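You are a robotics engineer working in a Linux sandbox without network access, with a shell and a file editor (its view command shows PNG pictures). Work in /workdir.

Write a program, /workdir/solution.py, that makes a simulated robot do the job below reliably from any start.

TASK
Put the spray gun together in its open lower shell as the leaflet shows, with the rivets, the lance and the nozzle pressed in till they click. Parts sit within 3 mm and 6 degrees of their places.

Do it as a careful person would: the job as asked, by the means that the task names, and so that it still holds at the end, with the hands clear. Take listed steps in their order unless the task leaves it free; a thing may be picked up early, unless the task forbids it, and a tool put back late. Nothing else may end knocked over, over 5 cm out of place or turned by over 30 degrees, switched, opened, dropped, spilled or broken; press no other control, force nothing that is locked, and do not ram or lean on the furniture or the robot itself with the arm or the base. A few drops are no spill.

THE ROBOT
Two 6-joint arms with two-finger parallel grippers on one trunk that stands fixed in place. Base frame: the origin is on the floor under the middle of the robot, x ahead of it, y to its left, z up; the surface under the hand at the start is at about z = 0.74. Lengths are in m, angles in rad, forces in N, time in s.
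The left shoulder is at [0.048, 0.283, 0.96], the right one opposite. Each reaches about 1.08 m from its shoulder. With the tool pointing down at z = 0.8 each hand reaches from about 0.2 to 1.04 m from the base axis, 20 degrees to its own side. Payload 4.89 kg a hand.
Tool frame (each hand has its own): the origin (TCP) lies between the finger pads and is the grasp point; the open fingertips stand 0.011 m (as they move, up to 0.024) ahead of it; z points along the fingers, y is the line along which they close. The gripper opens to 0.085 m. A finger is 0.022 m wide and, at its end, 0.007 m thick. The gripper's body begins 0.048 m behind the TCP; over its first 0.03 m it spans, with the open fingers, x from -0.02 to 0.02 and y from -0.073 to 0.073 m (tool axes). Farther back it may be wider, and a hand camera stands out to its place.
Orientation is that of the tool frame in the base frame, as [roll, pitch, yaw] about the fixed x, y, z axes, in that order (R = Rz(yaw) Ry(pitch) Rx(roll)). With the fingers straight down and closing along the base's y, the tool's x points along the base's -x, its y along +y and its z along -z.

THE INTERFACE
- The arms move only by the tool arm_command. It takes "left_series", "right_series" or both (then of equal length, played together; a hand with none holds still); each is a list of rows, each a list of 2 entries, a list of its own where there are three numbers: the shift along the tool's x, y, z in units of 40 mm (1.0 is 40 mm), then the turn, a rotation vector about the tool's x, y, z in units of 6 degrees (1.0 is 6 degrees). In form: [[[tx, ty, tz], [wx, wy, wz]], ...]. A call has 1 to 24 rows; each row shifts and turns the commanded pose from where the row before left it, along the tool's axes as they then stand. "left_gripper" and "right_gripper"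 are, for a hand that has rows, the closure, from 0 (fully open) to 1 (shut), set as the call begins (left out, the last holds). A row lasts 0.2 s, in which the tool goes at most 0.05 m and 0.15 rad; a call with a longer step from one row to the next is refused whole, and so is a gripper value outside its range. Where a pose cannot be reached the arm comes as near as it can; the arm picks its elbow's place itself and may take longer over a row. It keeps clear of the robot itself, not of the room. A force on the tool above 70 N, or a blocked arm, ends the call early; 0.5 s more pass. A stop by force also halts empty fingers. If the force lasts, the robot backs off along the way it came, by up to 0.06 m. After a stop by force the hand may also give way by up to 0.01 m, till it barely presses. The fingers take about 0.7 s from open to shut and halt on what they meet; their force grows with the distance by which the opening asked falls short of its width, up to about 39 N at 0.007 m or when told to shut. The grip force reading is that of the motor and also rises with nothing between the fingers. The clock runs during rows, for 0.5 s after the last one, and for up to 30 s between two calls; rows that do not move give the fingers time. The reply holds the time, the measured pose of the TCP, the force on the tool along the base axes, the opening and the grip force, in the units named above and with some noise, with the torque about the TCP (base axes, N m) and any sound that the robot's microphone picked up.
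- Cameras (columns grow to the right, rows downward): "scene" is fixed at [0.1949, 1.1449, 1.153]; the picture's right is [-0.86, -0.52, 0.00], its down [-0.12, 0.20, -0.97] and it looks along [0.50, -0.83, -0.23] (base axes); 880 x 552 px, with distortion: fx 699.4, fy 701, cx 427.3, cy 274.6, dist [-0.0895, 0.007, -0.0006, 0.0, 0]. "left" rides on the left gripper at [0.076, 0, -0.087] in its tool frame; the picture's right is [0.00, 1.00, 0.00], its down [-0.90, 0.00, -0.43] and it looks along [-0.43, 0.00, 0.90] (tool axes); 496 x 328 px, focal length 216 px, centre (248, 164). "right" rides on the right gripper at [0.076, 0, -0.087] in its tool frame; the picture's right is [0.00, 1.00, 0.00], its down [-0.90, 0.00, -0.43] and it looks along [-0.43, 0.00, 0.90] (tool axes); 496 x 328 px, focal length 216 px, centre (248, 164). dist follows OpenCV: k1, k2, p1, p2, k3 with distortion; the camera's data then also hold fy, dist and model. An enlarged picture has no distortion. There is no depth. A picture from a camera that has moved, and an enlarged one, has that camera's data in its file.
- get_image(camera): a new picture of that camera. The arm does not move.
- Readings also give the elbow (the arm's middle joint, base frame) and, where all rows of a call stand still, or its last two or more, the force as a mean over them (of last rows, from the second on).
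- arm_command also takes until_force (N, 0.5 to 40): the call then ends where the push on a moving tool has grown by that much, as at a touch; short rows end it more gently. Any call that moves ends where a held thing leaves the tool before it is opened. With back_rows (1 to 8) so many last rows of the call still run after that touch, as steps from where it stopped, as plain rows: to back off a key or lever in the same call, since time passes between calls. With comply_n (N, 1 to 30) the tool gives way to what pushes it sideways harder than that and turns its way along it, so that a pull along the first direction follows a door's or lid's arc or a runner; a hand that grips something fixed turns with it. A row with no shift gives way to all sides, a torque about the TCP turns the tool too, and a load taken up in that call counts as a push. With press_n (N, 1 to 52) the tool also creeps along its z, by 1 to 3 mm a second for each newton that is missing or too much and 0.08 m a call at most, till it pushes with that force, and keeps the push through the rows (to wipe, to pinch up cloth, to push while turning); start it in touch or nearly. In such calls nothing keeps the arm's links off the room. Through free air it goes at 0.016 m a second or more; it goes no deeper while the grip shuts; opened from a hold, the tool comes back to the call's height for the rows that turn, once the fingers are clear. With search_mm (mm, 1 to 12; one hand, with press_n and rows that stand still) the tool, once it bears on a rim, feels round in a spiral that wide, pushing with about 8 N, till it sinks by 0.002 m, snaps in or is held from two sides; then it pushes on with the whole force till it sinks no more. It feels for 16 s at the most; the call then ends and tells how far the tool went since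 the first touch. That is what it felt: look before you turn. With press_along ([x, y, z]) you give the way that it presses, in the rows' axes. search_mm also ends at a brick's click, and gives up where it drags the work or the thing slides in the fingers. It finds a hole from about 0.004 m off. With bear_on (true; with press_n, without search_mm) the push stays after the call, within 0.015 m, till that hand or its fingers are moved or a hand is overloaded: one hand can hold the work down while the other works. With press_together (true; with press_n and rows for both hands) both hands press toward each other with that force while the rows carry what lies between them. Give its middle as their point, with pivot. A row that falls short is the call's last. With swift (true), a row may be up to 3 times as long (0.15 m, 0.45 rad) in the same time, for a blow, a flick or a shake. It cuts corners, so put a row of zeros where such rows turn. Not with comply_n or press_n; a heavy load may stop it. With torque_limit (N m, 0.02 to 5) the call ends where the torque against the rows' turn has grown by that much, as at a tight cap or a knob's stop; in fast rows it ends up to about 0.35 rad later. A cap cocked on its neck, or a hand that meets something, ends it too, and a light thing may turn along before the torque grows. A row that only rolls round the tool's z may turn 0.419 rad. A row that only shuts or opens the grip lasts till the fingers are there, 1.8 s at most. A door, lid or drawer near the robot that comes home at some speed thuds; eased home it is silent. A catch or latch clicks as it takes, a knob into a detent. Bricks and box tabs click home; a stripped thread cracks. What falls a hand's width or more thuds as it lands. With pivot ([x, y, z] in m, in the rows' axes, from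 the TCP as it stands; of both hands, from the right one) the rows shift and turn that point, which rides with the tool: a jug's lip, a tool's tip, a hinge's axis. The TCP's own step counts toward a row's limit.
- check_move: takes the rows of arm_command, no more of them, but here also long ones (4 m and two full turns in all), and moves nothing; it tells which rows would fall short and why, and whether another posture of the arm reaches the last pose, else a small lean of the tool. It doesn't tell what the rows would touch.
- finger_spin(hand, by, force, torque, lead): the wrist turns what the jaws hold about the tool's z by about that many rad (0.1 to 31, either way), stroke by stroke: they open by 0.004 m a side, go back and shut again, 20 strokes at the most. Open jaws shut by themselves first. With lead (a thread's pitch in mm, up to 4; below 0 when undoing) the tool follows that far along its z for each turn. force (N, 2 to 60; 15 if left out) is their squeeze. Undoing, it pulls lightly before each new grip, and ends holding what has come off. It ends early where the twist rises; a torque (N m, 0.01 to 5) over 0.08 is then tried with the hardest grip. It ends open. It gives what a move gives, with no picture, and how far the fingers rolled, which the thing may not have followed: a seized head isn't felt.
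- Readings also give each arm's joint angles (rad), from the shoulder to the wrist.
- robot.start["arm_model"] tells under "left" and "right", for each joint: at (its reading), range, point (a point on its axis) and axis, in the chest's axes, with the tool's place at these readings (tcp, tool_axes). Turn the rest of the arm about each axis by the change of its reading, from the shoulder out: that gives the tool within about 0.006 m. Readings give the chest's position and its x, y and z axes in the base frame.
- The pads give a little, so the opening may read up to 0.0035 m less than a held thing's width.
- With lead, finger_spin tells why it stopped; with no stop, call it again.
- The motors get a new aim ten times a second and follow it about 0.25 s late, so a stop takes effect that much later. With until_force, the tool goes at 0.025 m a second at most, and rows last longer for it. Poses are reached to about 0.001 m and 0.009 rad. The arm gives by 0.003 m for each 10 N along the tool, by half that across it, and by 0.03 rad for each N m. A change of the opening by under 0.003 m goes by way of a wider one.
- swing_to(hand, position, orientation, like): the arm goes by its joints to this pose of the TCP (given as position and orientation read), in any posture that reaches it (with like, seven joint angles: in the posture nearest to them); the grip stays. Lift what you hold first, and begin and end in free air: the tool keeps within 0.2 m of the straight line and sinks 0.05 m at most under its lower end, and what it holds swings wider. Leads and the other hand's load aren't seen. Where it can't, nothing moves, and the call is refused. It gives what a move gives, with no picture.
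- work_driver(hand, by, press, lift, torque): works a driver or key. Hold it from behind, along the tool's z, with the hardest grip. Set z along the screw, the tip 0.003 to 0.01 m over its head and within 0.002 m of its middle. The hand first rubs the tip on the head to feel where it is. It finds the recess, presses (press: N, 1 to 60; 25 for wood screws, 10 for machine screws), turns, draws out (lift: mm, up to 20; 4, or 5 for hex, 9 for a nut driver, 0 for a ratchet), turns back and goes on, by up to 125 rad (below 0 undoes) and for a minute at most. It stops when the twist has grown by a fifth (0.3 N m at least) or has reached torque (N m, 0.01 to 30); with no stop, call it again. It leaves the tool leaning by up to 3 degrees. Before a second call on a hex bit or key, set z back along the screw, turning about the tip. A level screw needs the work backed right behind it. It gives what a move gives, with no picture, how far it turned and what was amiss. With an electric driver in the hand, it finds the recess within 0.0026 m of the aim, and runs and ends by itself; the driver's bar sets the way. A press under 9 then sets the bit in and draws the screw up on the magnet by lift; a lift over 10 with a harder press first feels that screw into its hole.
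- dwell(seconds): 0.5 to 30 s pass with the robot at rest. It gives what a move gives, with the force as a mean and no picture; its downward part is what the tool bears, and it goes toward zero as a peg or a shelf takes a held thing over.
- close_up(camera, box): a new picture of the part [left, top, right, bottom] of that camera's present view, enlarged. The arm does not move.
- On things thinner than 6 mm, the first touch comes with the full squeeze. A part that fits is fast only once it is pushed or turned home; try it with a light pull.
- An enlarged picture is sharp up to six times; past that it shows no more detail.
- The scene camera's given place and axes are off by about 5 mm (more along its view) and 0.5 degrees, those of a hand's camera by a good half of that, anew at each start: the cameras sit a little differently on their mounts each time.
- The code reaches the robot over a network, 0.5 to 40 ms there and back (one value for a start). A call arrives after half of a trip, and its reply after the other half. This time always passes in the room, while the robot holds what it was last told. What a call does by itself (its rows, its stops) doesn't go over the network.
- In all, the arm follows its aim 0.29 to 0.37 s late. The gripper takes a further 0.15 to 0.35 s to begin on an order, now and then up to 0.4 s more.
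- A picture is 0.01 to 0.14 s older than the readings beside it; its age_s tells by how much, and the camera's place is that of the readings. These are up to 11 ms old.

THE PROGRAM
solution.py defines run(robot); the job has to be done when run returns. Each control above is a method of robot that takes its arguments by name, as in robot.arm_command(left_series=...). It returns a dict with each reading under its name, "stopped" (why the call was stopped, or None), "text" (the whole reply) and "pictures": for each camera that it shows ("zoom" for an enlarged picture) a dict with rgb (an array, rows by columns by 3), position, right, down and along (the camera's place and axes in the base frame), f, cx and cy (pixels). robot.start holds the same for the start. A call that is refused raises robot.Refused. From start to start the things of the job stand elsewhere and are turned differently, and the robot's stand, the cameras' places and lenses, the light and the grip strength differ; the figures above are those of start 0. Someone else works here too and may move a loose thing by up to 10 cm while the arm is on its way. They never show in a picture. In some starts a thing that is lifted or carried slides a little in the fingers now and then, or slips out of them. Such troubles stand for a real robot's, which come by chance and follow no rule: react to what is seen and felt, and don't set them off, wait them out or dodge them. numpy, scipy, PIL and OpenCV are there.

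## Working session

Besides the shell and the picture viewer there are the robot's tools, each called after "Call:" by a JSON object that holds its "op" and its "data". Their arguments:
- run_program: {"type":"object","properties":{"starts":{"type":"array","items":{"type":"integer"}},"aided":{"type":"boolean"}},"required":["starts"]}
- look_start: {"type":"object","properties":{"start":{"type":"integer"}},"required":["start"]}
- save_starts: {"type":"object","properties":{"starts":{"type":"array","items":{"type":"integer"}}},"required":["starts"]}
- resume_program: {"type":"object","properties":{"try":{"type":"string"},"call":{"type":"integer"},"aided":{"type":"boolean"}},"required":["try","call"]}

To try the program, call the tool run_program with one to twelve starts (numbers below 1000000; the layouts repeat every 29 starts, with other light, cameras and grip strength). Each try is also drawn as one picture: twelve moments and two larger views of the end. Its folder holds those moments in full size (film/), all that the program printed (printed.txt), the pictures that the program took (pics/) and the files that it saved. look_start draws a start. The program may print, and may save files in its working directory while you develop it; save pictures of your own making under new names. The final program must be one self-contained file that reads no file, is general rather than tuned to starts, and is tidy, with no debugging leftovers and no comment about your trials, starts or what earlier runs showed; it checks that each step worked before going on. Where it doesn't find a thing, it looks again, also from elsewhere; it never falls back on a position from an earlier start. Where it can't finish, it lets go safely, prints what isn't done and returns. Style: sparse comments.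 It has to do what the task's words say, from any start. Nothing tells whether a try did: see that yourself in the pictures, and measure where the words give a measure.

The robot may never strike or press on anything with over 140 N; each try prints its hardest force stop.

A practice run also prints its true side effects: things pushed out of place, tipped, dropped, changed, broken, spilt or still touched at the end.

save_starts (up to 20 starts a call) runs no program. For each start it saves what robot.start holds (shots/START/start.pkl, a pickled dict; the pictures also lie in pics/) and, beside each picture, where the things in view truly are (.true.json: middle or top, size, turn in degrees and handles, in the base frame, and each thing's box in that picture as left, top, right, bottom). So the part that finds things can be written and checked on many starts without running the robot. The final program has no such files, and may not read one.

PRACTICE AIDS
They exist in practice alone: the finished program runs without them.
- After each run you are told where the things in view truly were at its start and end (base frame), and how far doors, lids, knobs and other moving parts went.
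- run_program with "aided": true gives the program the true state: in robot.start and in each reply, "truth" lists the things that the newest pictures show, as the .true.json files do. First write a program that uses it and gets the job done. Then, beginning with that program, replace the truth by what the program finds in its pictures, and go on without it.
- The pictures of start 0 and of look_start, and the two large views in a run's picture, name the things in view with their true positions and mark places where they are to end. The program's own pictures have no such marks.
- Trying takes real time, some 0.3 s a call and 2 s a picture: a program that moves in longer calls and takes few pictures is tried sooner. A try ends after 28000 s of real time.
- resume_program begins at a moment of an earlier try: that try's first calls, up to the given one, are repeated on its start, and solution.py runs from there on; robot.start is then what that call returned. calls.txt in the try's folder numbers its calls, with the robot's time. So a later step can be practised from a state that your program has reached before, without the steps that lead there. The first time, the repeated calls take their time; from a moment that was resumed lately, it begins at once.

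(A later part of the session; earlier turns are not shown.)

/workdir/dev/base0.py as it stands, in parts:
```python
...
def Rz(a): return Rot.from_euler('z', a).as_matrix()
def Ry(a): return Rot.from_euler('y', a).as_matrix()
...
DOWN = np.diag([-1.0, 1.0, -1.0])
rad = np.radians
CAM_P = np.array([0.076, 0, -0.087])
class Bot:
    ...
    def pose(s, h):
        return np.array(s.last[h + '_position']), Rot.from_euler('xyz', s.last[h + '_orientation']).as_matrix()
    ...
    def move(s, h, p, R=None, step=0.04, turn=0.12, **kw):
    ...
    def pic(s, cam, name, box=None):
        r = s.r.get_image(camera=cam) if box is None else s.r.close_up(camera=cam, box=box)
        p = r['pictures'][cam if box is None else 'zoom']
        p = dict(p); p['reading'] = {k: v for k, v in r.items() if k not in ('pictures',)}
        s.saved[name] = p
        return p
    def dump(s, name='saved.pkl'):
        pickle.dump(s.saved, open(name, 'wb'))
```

View /workdir/runs/004_start1/film.png

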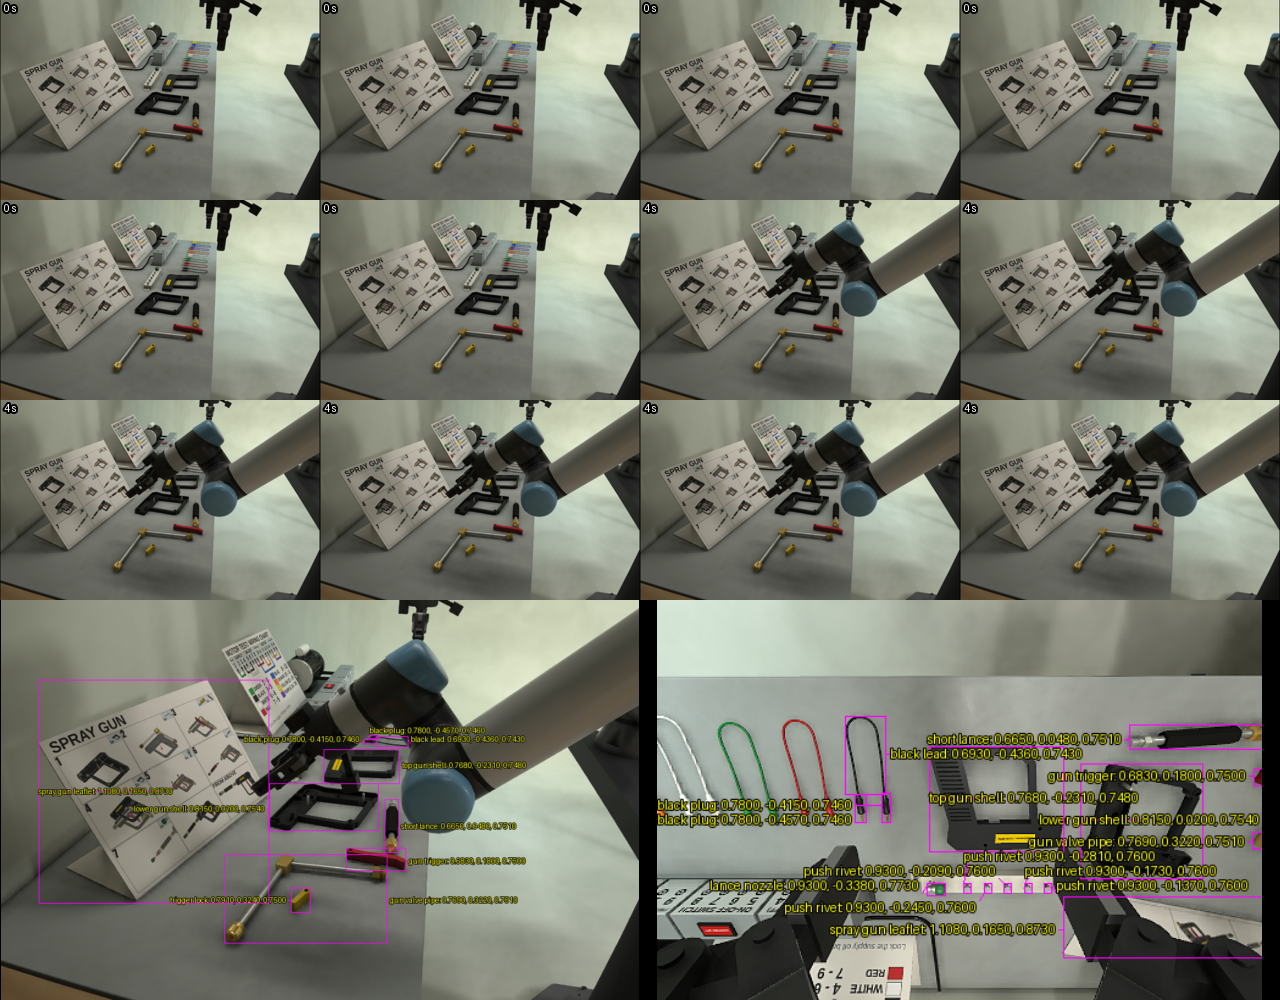

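View /workdir/runs/004_start1/pics/006_left.png

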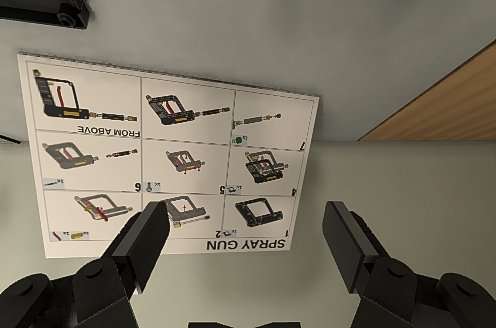

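View /workdir/runs/004_start1/pics/001_zoom.png

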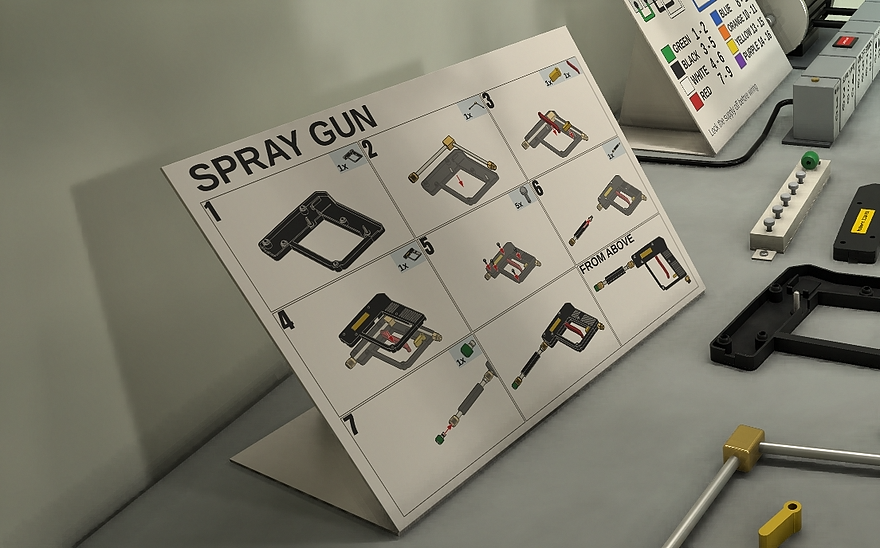

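```bash
cd /workdir; cat >> dev/base0.py <<'E'

def project(p, P):
    d = np.atleast_2d(P) - p['position']
    z = d @ p['along']
    return np.stack([p['cx'] + p['f'] * (d @ p['right']) / z, p['cy'] + p['f'] * (d @ p['down']) / z], -1)

def cam_of(pos, R):
    return dict(position=pos + R @ CAM_P, right=R @ [0, 1, 0], down=R @ [-0.9032, 0, -0.4293], along=R @ [-0.4293, 0, 0.9032], f=215.6, cx=248., cy=164.)

def zoom_at(b, h, P, name, k):
    u, v = project(cam_of(*b.pose(h)), np.array(P))[0]
    w, hh = 248 / k, 164 / k
    u = np.clip(u, w, 496 - w); v = np.clip(v, hh, 328 - hh)
    return b.pic(h, name, [float(u - w), float(v - hh), float(u + w), float(v + hh)])

def look_at(b, h, P, dist, R, row=110):
    d = R @ (np.array([-0.4293, 0, 0.9032]) + (row - 164) / 215.6 * np.array([-0.9032, 0, -0.4293]))
    d /= np.linalg.norm(d)
    return b.move(h, np.array(P) - d * dist - R @ CAM_P, R)
E
cat > dev/e2.py <<'E'
def run(robot):
    b = Bot(robot)
    b.move('left', [0.85, 0.27, 1.0], Ry(rad(-25)) @ DOWN)
    b.move('left', [0.87, 0.22, 1.0], Rz(rad(-13)) @ Ry(rad(-55)) @ DOWN)
    b.pic('left', 'leaf')
    for j in range(4):
        for i in range(4):
            x = 84 + i * 82; y = 20 + j * 54
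            b.pic('left', f'leaf{j}{i}', [x, y, x + 83, y + 55])
    b.move('left', [0.7, 0.27, 1.0], DOWN)
    b.dump()
E
cat dev/base0.py dev/e2.py > solution.py
```

```text
(no output)
```

Call:
{"op": "run_program", "data": {"starts": [1]}}

```text
start 1: the program ran to its end; ended at 7 s after 20 calls; force stops 0; side effects: none; picture: runs/005_start1/film.png
truly, at the start (base frame, m): lower gun shell middle [0.815, 0.02, 0.754], turned -102.0 degrees; gun valve pipe middle [0.769, 0.322, 0.751], turned 97.0 degrees; gun trigger middle [0.683, 0.18, 0.75], turned -99.0 degrees; trigger lock middle [0.791, 0.324, 0.75], turned -113.0 degrees; top gun shell middle [0.768, -0.231, 0.748], turned -89.0 degrees; push rivet middle [0.93, -0.137, 0.76], turned 180.0 degrees; push rivet middle [0.93, -0.173, 0.76], turned 180.0 degrees; push rivet middle [0.93, -0.209, 0.76], turned 180.0 degrees; push rivet middle [0.93, -0.245, 0.76], turned 180.0 degrees; push rivet middle [0.93, -0.281, 0.76], turned 180.0 degrees; short lance middle [0.665, 0.048, 0.751], turned 20.0 degrees; lance nozzle middle [0.93, -0.338, 0.773], turned -167.0 degrees; black lead middle [0.693, -0.436, 0.743]; black plug middle [0.78, -0.415, 0.746], turned -90.0 degrees; black plug middle [0.78, -0.457, 0.746], turned -90.0 degrees; red lead middle [0.697, -0.53, 0.743]
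truly, at the end (base frame, m): lower gun shell middle [0.815, 0.02, 0.754], turned -102.0 degrees; gun valve pipe middle [0.769, 0.322, 0.751], turned 97.0 degrees; gun trigger middle [0.683, 0.18, 0.75], turned -99.0 degrees; trigger lock middle [0.791, 0.324, 0.75], turned -113.0 degrees; top gun shell middle [0.768, -0.231, 0.748], turned -89.0 degrees; push rivet middle [0.93, -0.137, 0.76], turned 180.0 degrees; push rivet middle [0.93, -0.173, 0.76], turned 180.0 degrees; push rivet middle [0.93, -0.209, 0.76], turned 180.0 degrees; push rivet middle [0.93, -0.245, 0.76], turned 180.0 degrees; push rivet middle [0.93, -0.281, 0.76], turned 180.0 degrees; short lance middle [0.665, 0.048, 0.751], turned 20.0 degrees; lance nozzle middle [0.93, -0.338, 0.773], turned -167.0 degrees; black lead middle [0.693, -0.436, 0.743]; black plug middle [0.78, -0.415, 0.746], turned -90.0 degrees; black plug middle [0.78, -0.457, 0.746], turned -90.0 degrees; red lead middle [0.697, -0.53, 0.743]
move left [0.85 0.27 1.  ] err mm [-1.3 -0.1 -0.1] deg [-0.08  0.31 -0.02] t 2.0 pics []
move left [0.87 0.22 1.  ] err mm [ 1.9 -0.3 -0.4] deg [ 0.13 -0.27 -0.06] t 3.8 pics []
move left [0.7  0.27 1.  ] err mm [-1.7 -0.3 -0.1] deg [ 0.09 -0.   -0.09] t 6.8 pics []
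```

```bash
cd /workdir; python3 -c "
import pickle,numpy as np,cv2
d=pickle.load(open('runs/005_start1/saved.pkl','rb'))
W=np.zeros((328*6,496*6,3),np.uint8)
W[:]=cv2.resize(d['leaf']['rgb'],None,fx=6,fy=6)
for k,p in d.items():
    if k=='leaf': continue
    print(k,p['f'],p['cx'],p['cy'],p['rgb'].shape)
    s=215.6*6/p['f']
    M=np.array([[s,0,248*6-s*p['cx']],[0,s,164*6-s*p['cy']]])
    cv2.warpAffine(p['rgb'],M,(496*6,328*6),W,borderMode=cv2.BORDER_TRANSPARENT)
W=W[::-1,::-1]
cv2.imwrite('pics/leaf.png',W[:,:,::-1])
cv2.imwrite('pics/leaf_s.png',cv2.resize(W[:,:,::-1],None,fx=.4,fy=.4,interpolation=cv2.INTER_AREA))
"
```

```text
leaf00 1286.0 978.5 858.8 (328, 496, 3)
leaf01 1286.0 489.5 858.8 (328, 496, 3)
leaf02 1286.0 0.5 858.8 (328, 496, 3)
leaf03 1286.0 -488.5 858.8 (328, 496, 3)
leaf10 1286.0 978.5 536.7 (328, 496, 3)
leaf11 1286.0 489.5 536.7 (328, 496, 3)
leaf12 1286.0 0.5 536.7 (328, 496, 3)
leaf13 1286.0 -488.5 536.7 (328, 496, 3)
leaf20 1286.0 978.5 214.7 (328, 496, 3)
leaf21 1286.0 489.5 214.7 (328, 496, 3)
leaf22 1286.0 0.5 214.7 (328, 496, 3)
leaf23 1286.0 -488.5 214.7 (328, 496, 3)
leaf30 1286.0 978.5 -107.3 (328, 496, 3)
leaf31 1286.0 489.5 -107.3 (328, 496, 3)
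leaf32 1286.0 0.5 -107.3 (328, 496, 3)
leaf33 1286.0 -488.5 -107.3 (328, 496, 3)
```

View /workdir/pics/leaf_s.png

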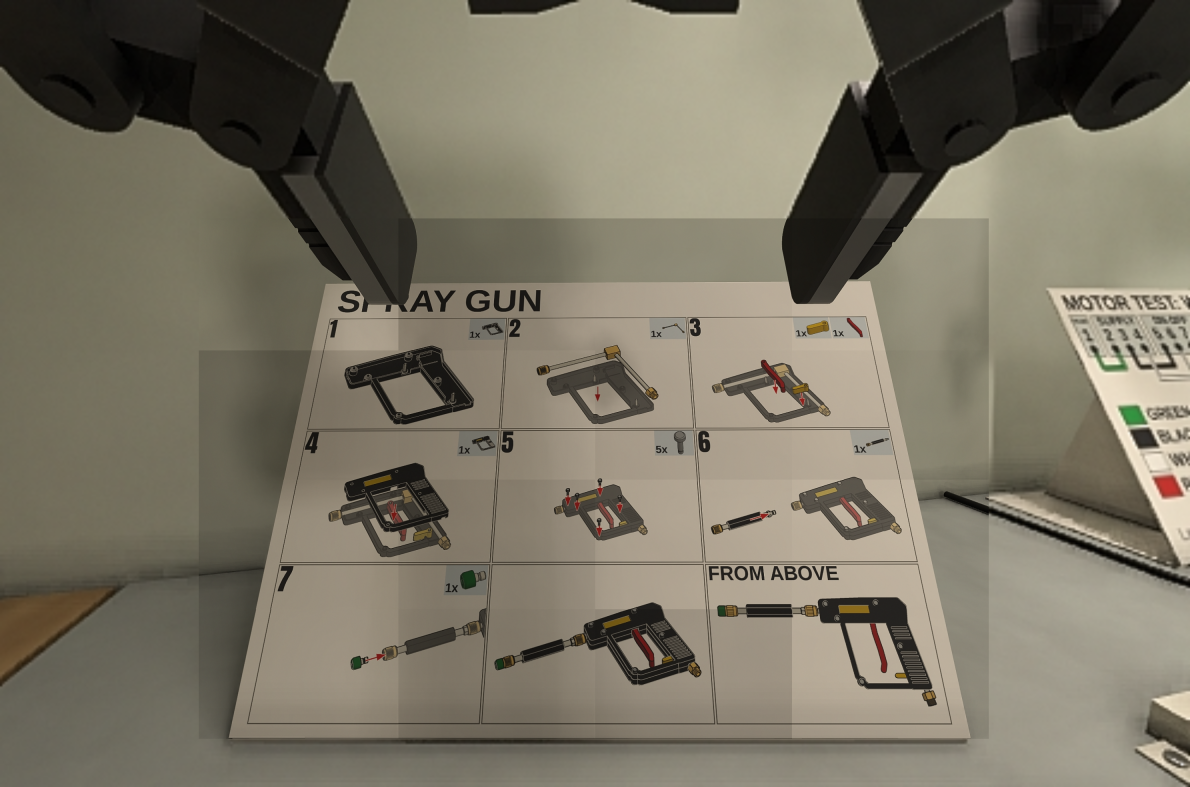

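```bash
cd /workdir; python3 -c "
import cv2,numpy as np
W=cv2.imread('pics/leaf.png')
def crop(x0,y0,x1,y1,k=2.4):
    c=W[int(y0*2.5):int(y1*2.5),int(x0*2.5):int(x1*2.5)]
    c=np.clip(255*(c/190.)**0.75,0,255).astype(np.uint8)
    return cv2.resize(c,(700,420),interpolation=cv2.INTER_CUBIC)
a=np.vstack([np.hstack([crop(315,315,505,430),crop(690,315,880,430)]),np.hstack([crop(300,440,500,560),crop(705,575,955,725)])])
cv2.imwrite('pics/leaf_a.png',a)
a=np.vstack([np.hstack([crop(505,315,695,430),crop(520,450,680,550)]),np.hstack([crop(700,430,910,560),crop(320,565,500,680)])])
cv2.imwrite('pics/leaf_b.png',a)
"
```

```text
(no output)
```

View /workdir/pics/leaf_a.png

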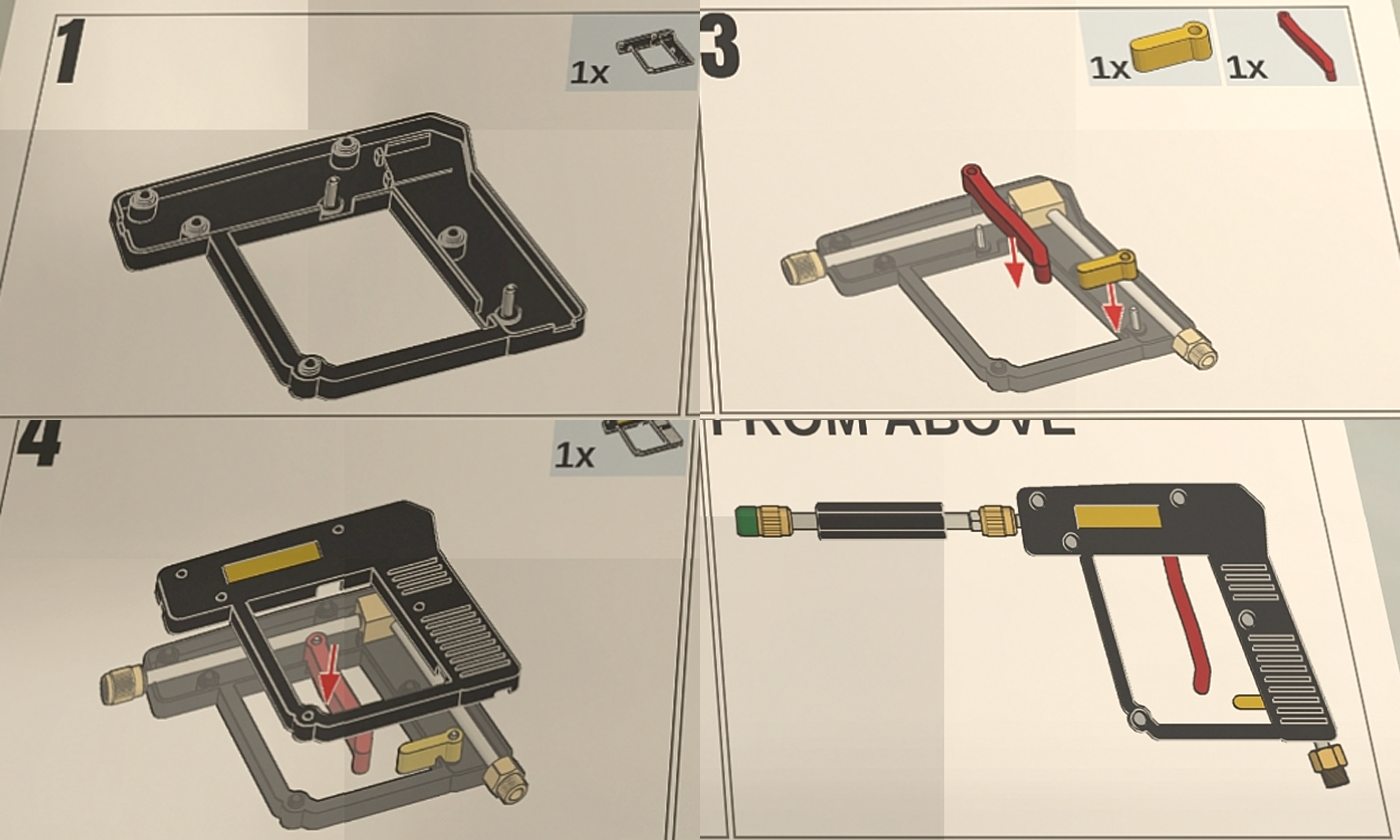

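View /workdir/pics/leaf_b.png

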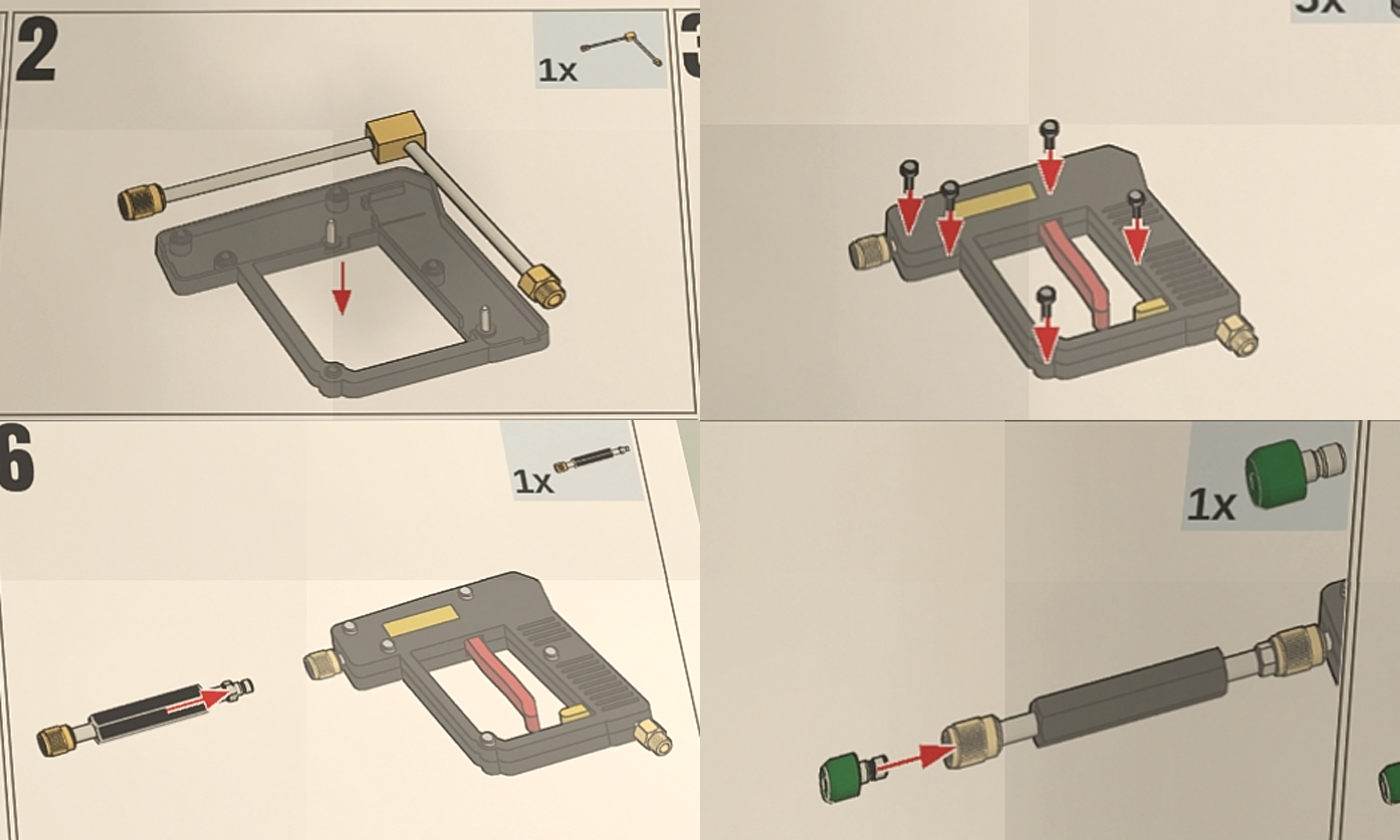

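```bash
cd /workdir; cat > dev/e3.py <<'E'
def run(robot):
    b = Bot(robot)
    def mosaic(h, name, pts, k):
        b.pic(h, name)
        for i, P in enumerate(pts): zoom_at(b, h, P, f'{name}_{i}', k)
    b.move('right', [0.55, -0.4, 1.05], DOWN)
    shell = [[x, y, 0.75] for x in (0.785, 0.85, 0.915) for y in (-0.045, 0.07)]
    look_at(b, 'left', [0.848, 0.013, 0.75], 0.27, Ry(rad(0)) @ DOWN, 105)
    mosaic('left', 'shellA', shell, 3.6)
    look_at(b, 'left', [0.848, 0.013, 0.75], 0.27, Rz(rad(-70)) @ Ry(rad(-25)) @ DOWN, 120)
    mosaic('left', 'shellB', shell, 3.6)
    look_at(b, 'left', [0.848, 0.013, 0.75], 0.27, Rz(rad(0)) @ Ry(rad(-30)) @ DOWN, 120)
    mosaic('left', 'shellC', shell, 3.6)
    look_at(b, 'left', [0.80, 0.31, 0.75], 0.27, DOWN, 90)
    P = [[0.775, 0.255, 0.75], [0.76, 0.428, 0.75], [0.87, 0.28, 0.75], [0.75, 0.18, 0.75], [0.8, 0.44, 0.75]]
    mosaic('left', 'pipeA', P, 4)
    look_at(b, 'left', [0.80, 0.31, 0.75], 0.25, Rz(rad(-60)) @ Ry(rad(-25)) @ DOWN, 120)
    mosaic('left', 'pipeB', P, 4)
    look_at(b, 'left', [0.80, 0.31, 0.75], 0.25, Rz(rad(60)) @ Ry(rad(-25)) @ DOWN, 120)
    mosaic('left', 'pipeC', P, 4)
    L = [[0.66, -0.06, 0.75], [0.638, 0.007, 0.75], [0.615, 0.075, 0.75]]
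    look_at(b, 'left', L[1], 0.2, Rz(rad(20)) @ DOWN, 62)
    mosaic('left', 'lanceA', L, 4)
    look_at(b, 'left', L[1], 0.25, Rz(rad(-40)) @ Ry(rad(-30)) @ DOWN, 120)
    mosaic('left', 'lanceB', L, 4)
    b.move('left', [0.55, 0.4, 1.05], DOWN)
    top = [[x, y, 0.75] for x in (0.725, 0.788, 0.85) for y in (-0.33, -0.215)]
    strip = [[0.93, y, 0.77] for y in (-0.14, -0.21, -0.28, -0.338)]
    look_at(b, 'right', [0.788, -0.272, 0.75], 0.27, DOWN, 62)
    mosaic('right', 'topA', top, 3.6)
    look_at(b, 'right', [0.788, -0.272, 0.75], 0.27, Rz(rad(60)) @ Ry(rad(-20)) @ DOWN, 120)
    mosaic('right', 'topB', top + strip, 3.6)
    look_at(b, 'right', [0.788, -0.272, 0.75], 0.27, Rz(rad(-60)) @ Ry(rad(-20)) @ DOWN, 120)
    mosaic('right', 'topC', top + strip, 3.6)
    look_at(b, 'right', [0.93, -0.28, 0.77], 0.18, DOWN, 110)
    mosaic('right', 'stripA', strip, 5)
    look_at(b, 'right', [0.93, -0.28, 0.77], 0.22, Ry(rad(-40)) @ DOWN, 130)
    mosaic('right', 'stripB', strip, 5)
    b.move('right', [0.7, -0.3, 1.0], DOWN)
    look_at(b, 'right', [0.848, 0.013, 0.75], 0.27, Rz(rad(70)) @ Ry(rad(-25)) @ DOWN, 120)
    mosaic('right', 'shellD', shell, 3.6)
    b.dump()
E
cat dev/base0.py dev/e3.py > solution.py
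```

```text
(no output)
```

Call:
{"op": "run_program", "data": {"starts": [0], "aided": true}}

```text
start 0: the program ran to its end; ended at 50 s after 110 calls; force stops 0; side effects: none; picture: runs/006_start0/film.png
truly, at the start (base frame, m): lower gun shell middle [0.848, 0.013, 0.754], turned -90.0 degrees; gun valve pipe middle [0.789, 0.301, 0.751], turned 130.0 degrees; gun trigger middle [0.775, 0.255, 0.75], turned -80.0 degrees; trigger lock middle [0.76, 0.428, 0.75], turned -71.0 degrees; top gun shell middle [0.788, -0.272, 0.748], turned -91.0 degrees; push rivet middle [0.93, -0.137, 0.76], turned 180.0 degrees; push rivet middle [0.93, -0.173, 0.76], turned 180.0 degrees; push rivet middle [0.93, -0.209, 0.76], turned 180.0 degrees; push rivet middle [0.93, -0.245, 0.76], turned 180.0 degrees; push rivet middle [0.93, -0.281, 0.76], turned 180.0 degrees; short lance middle [0.638, 0.007, 0.751], turned 20.0 degrees; lance nozzle middle [0.93, -0.338, 0.773], turned -167.0 degrees; black lead middle [0.693, -0.436, 0.743]; black plug middle [0.78, -0.415, 0.746], turned -90.0 degrees; black plug middle [0.78, -0.457, 0.746], turned -90.0 degrees; red lead middle [0.697, -0.53, 0.743]
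truly, at the end (base frame, m): lower gun shell middle [0.848, 0.013, 0.754], turned -90.0 degrees; gun valve pipe middle [0.789, 0.301, 0.751], turned 130.0 degrees; gun trigger middle [0.775, 0.255, 0.75], turned -80.0 degrees; trigger lock middle [0.76, 0.428, 0.75], turned -71.0 degrees; top gun shell middle [0.788, -0.272, 0.748], turned -91.0 degrees; push rivet middle [0.93, -0.137, 0.76], turned 180.0 degrees; push rivet middle [0.93, -0.173, 0.76], turned 180.0 degrees; push rivet middle [0.93, -0.209, 0.76], turned 180.0 degrees; push rivet middle [0.93, -0.245, 0.76], turned 180.0 degrees; push rivet middle [0.93, -0.281, 0.76], turned 180.0 degrees; short lance middle [0.638, 0.007, 0.751], turned 20.0 degrees; lance nozzle middle [0.93, -0.338, 0.773], turned -167.0 degrees; spray gun leaflet middle [1.1, 0.109, 0.873], turned -79.0 degrees; black plug middle [0.78, -0.415, 0.746], turned -90.0 degrees; black lead middle [0.693, -0.436, 0.743]; black plug middle [0.78, -0.457, 0.746], turned -90.0 degrees
move right [ 0.55 -0.4   1.05] err mm [-1.1 -1.3 -0.4] deg [ 0.21 -0.11 -0.09] t 1.7 pics []
move left [0.8766 0.013  0.9288] err mm [-11.2   7.6   2.2] deg [ 0.02 -0.11 -0.09] t 4.5 pics []
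move left [0.8262 0.073  0.9134] err mm [-0.5  1.6 -0.1] deg [-0.21 -0.04  0.28] t 7.7 pics []
move left [0.7701 0.013  0.9072] err mm [0.4 0.2 0.8] deg [ 0.18 -0.08 -0.22] t 10.8 pics []
move left [0.8455 0.31   0.9313] err mm [-2.3 -0.9  0.2] deg [-0.21  0.17  0.32] t 13.5 pics []
move left [0.7743 0.3544 0.8979] err mm [ 1.3  1.4 -1.2] deg [ 0.31 -0.16 -0.4 ] t 16.4 pics []
move left [0.7743 0.2656 0.8979] err mm [ 1.8 -0.8  0.4] deg [-0.28  0.13  0.41] t 20.9 pics []
move left [0.7091 0.0329 0.863 ] err mm [-3.8  0.6 -1.1] deg [ 0.41 -0.03 -0.08] t 23.2 pics []
move left [0.589  0.0481 0.8928] err mm [1.5 1.  0.9] deg [-0.22 -0.22 -0.33] t 26.0 pics []
move left [0.55 0.4  1.05] err mm [-1.1 -0.5  0.8] deg [-0.26 -0.12  0.21] t 28.9 pics []
move right [ 0.8635 -0.272   0.933 ] err mm [1.  1.2 0.3] deg [-0.15  0.23  0.03] t 31.4 pics []
move right [ 0.7633 -0.3148  0.9184] err mm [ 0.1  0.5 -0.6] deg [ 0.07 -0.33 -0.18] t 34.3 pics []
move right [ 0.7633 -0.2292  0.9184] err mm [-0.  -1.   0.4] deg [ 0.14  0.11 -0.03] t 39.0 pics []
move right [ 0.9705 -0.28    0.8595] err mm [-5.2  1.3  2.5] deg [-0.21 -0.69 -1.24] t 42.3 pics []
move right [ 0.8608 -0.28    0.8738] err mm [-2.3  0.4 -1.8] deg [ 0.07  0.12 -0.26] t 44.6 pics []
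move right [ 0.7 -0.3  1. ] err mm [ 1.2 -1.  -0.3] deg [ 0.03 -0.17 -0.02] t 46.6 pics []
move right [ 0.8262 -0.047   0.9134] err mm [-1.9  0.8 -0. ] deg [-0.53  0.28  0.32] t 49.5 pics []
```

```bash
cd /workdir; cat > dev/tools.py <<'E'
import pickle, numpy as np, cv2
def load(run): return pickle.load(open(f'/workdir/runs/{run}/saved.pkl','rb'))
def gam(im,g=0.6): return (255*(im/255.)**g).astype(np.uint8)
def sheet(ims,cols,out,g=1.0,k=1,labels=None):
    ims=[gam(i,g) for i in ims]
    if k!=1: ims=[cv2.resize(i,None,fx=k,fy=k,interpolation=cv2.INTER_CUBIC if k>1 else cv2.INTER_AREA) for i in ims]
    h=max(i.shape[0] for i in ims); w=max(i.shape[1] for i in ims)
    rows=(len(ims)+cols-1)//cols
    S=np.zeros((rows*h,cols*w,3),np.uint8)
    for n,i in enumerate(ims):
        i=np.ascontiguousarray(i)
        if labels: cv2.putText(i,str(labels[n]),(4,14),0,0.5,(255,0,255),1)
        S[n//cols*h:n//cols*h+i.shape[0],n%cols*w:n%cols*w+i.shape[1]]=i
    cv2.imwrite('/workdir/pics/'+out,S[:,:,::-1])
def stitch(d,name,k=3.6):
    W=cv2.resize(d[name]['rgb'],None,fx=k,fy=k,interpolation=cv2.INTER_CUBIC)
    bx=[]
    for n,p in d.items():
        if n.startswith(name+'_'):
            s=215.6*k/p['f']
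            M=np.array([[s,0,248*k-s*p['cx']],[0,s,164*k-s*p['cy']]])
            cv2.warpAffine(p['rgb'],M,W.shape[1::-1],W,borderMode=cv2.BORDER_TRANSPARENT)
            bx+= [M@[0,0,1],M@[496,328,1]]
    bx=np.array(bx).astype(int); a=np.maximum(bx.min(0),0); b=bx.max(0)
    return W[a[1]:b[1],a[0]:b[0]]
E
python3 -c "
import sys; sys.path.insert(0,'dev')
from tools import *
d=load('006_start0')
sheet([stitch(d,n) for n in ['shellA','shellB','shellC','shellD']],2,'s1.png',0.55)
"; python3 -c "
import cv2; print(cv2.__version__, cv2.imread('/workdir/pics/s1.png').shape)"
```

```text
4.12.0 (1418, 1946, 3)
```

View /workdir/pics/s1.png

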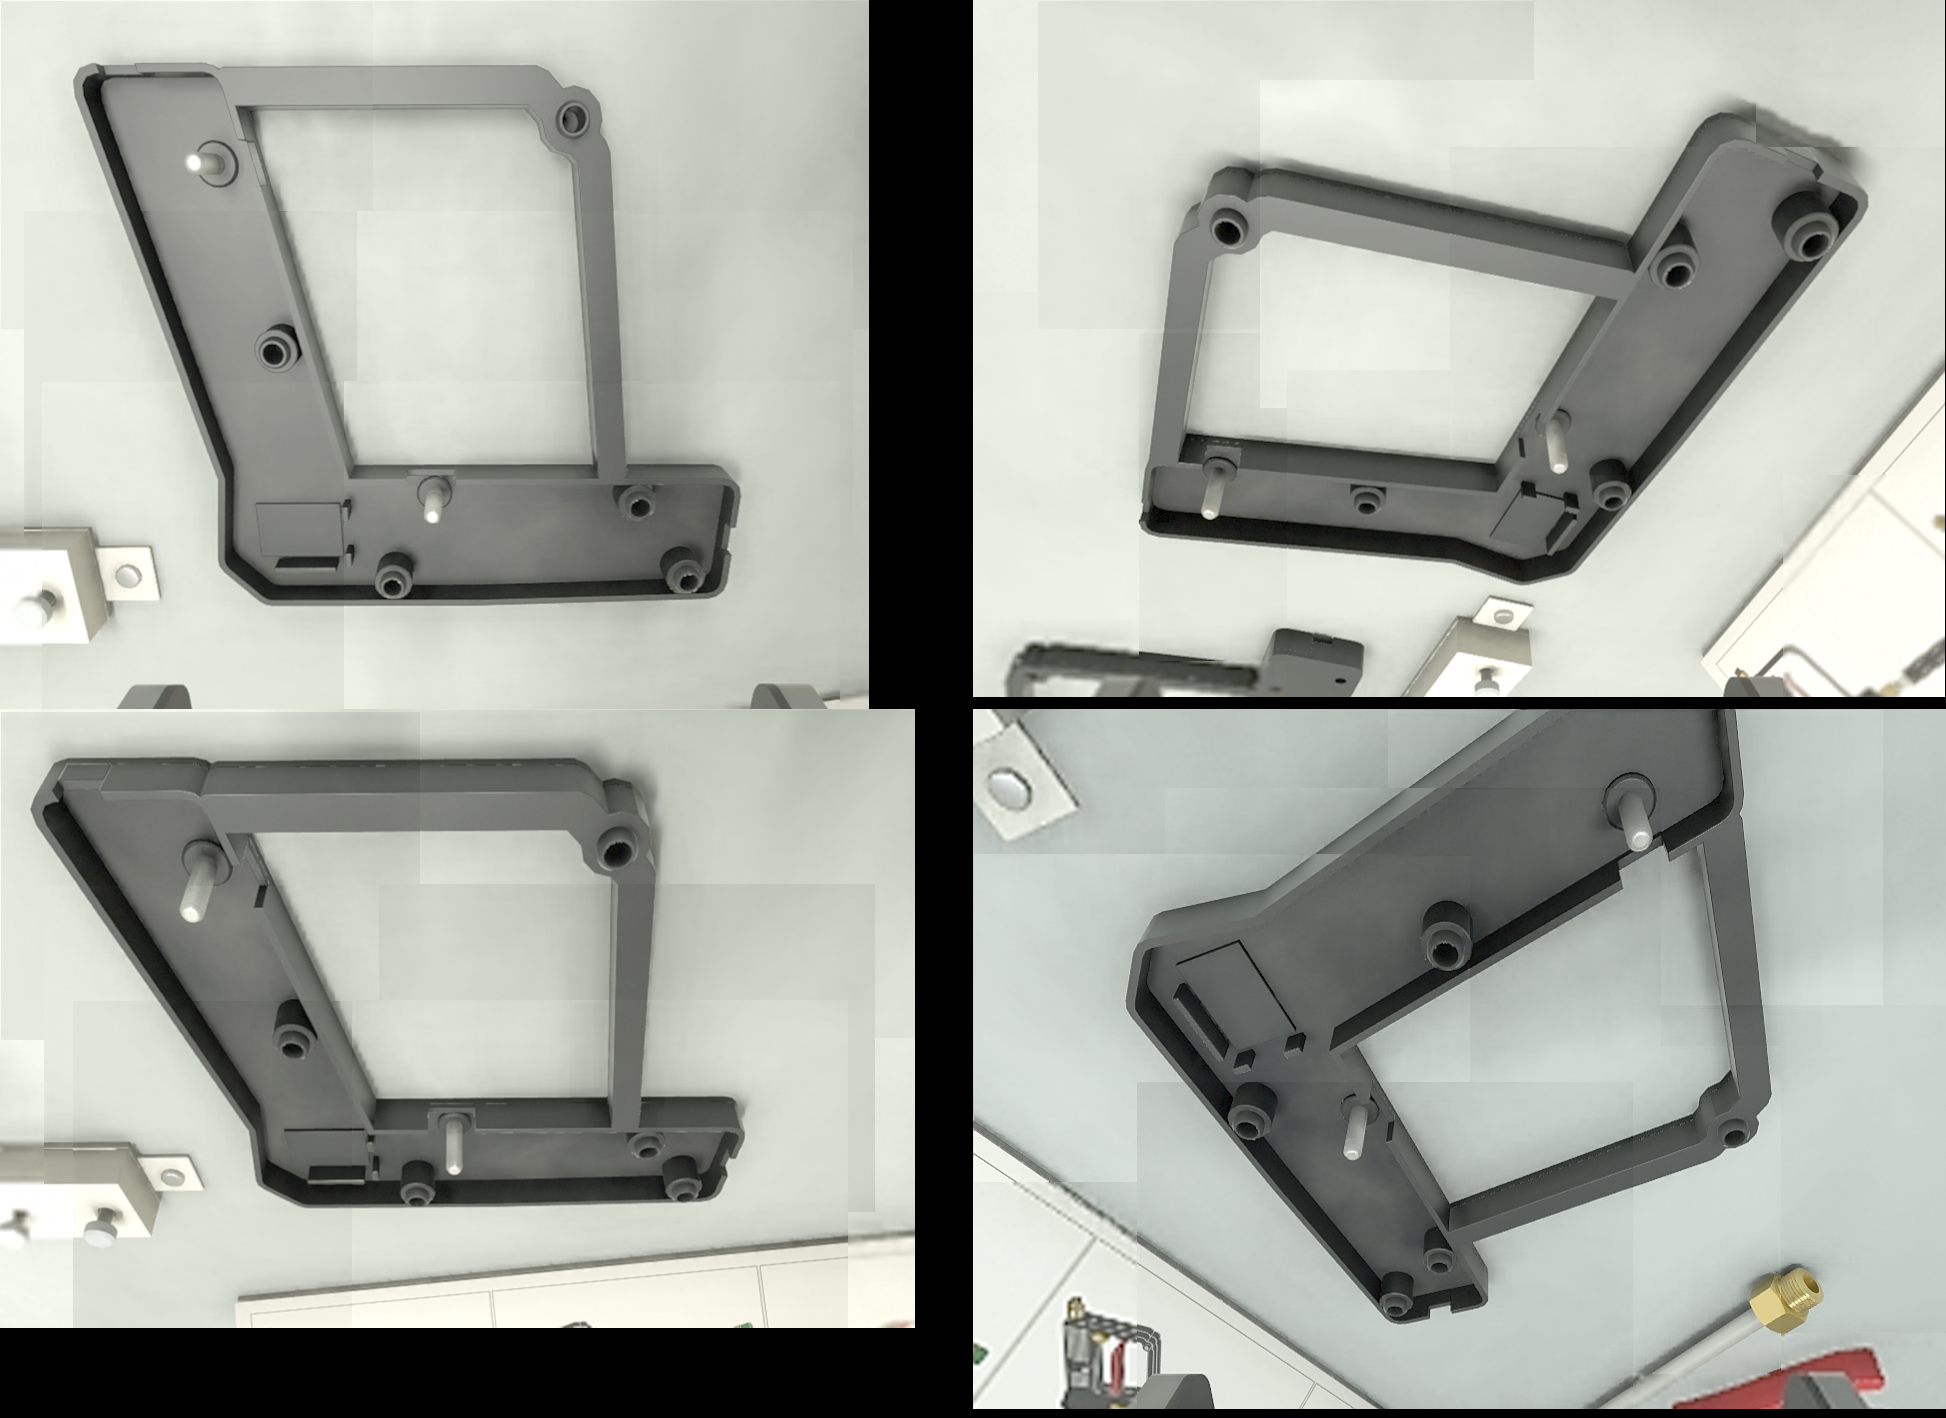

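```bash
cd /workdir; python3 -c "
import sys; sys.path.insert(0,'dev')
from tools import *
d=load('006_start0')
n=[f'pipe{a}_{i}' for a in 'ABC' for i in range(5)]
n=[f'pipe{a}_{i}' for i in range(5) for a in 'ABC']
sheet([d[i]['rgb'] for i in n],3,'s1.png',0.8,labels=n)
n=[f'lance{a}_{i}' for a in 'AB' for i in range(3)]+['stripA_2','stripA_3','stripA_0','stripB_2','stripB_3','stripB_0','topB_9','topC_9','topC_8']
sheet([d[i]['rgb'] for i in n],3,'s2.png',0.8,labels=n)
"
```

```text
(no output)
```

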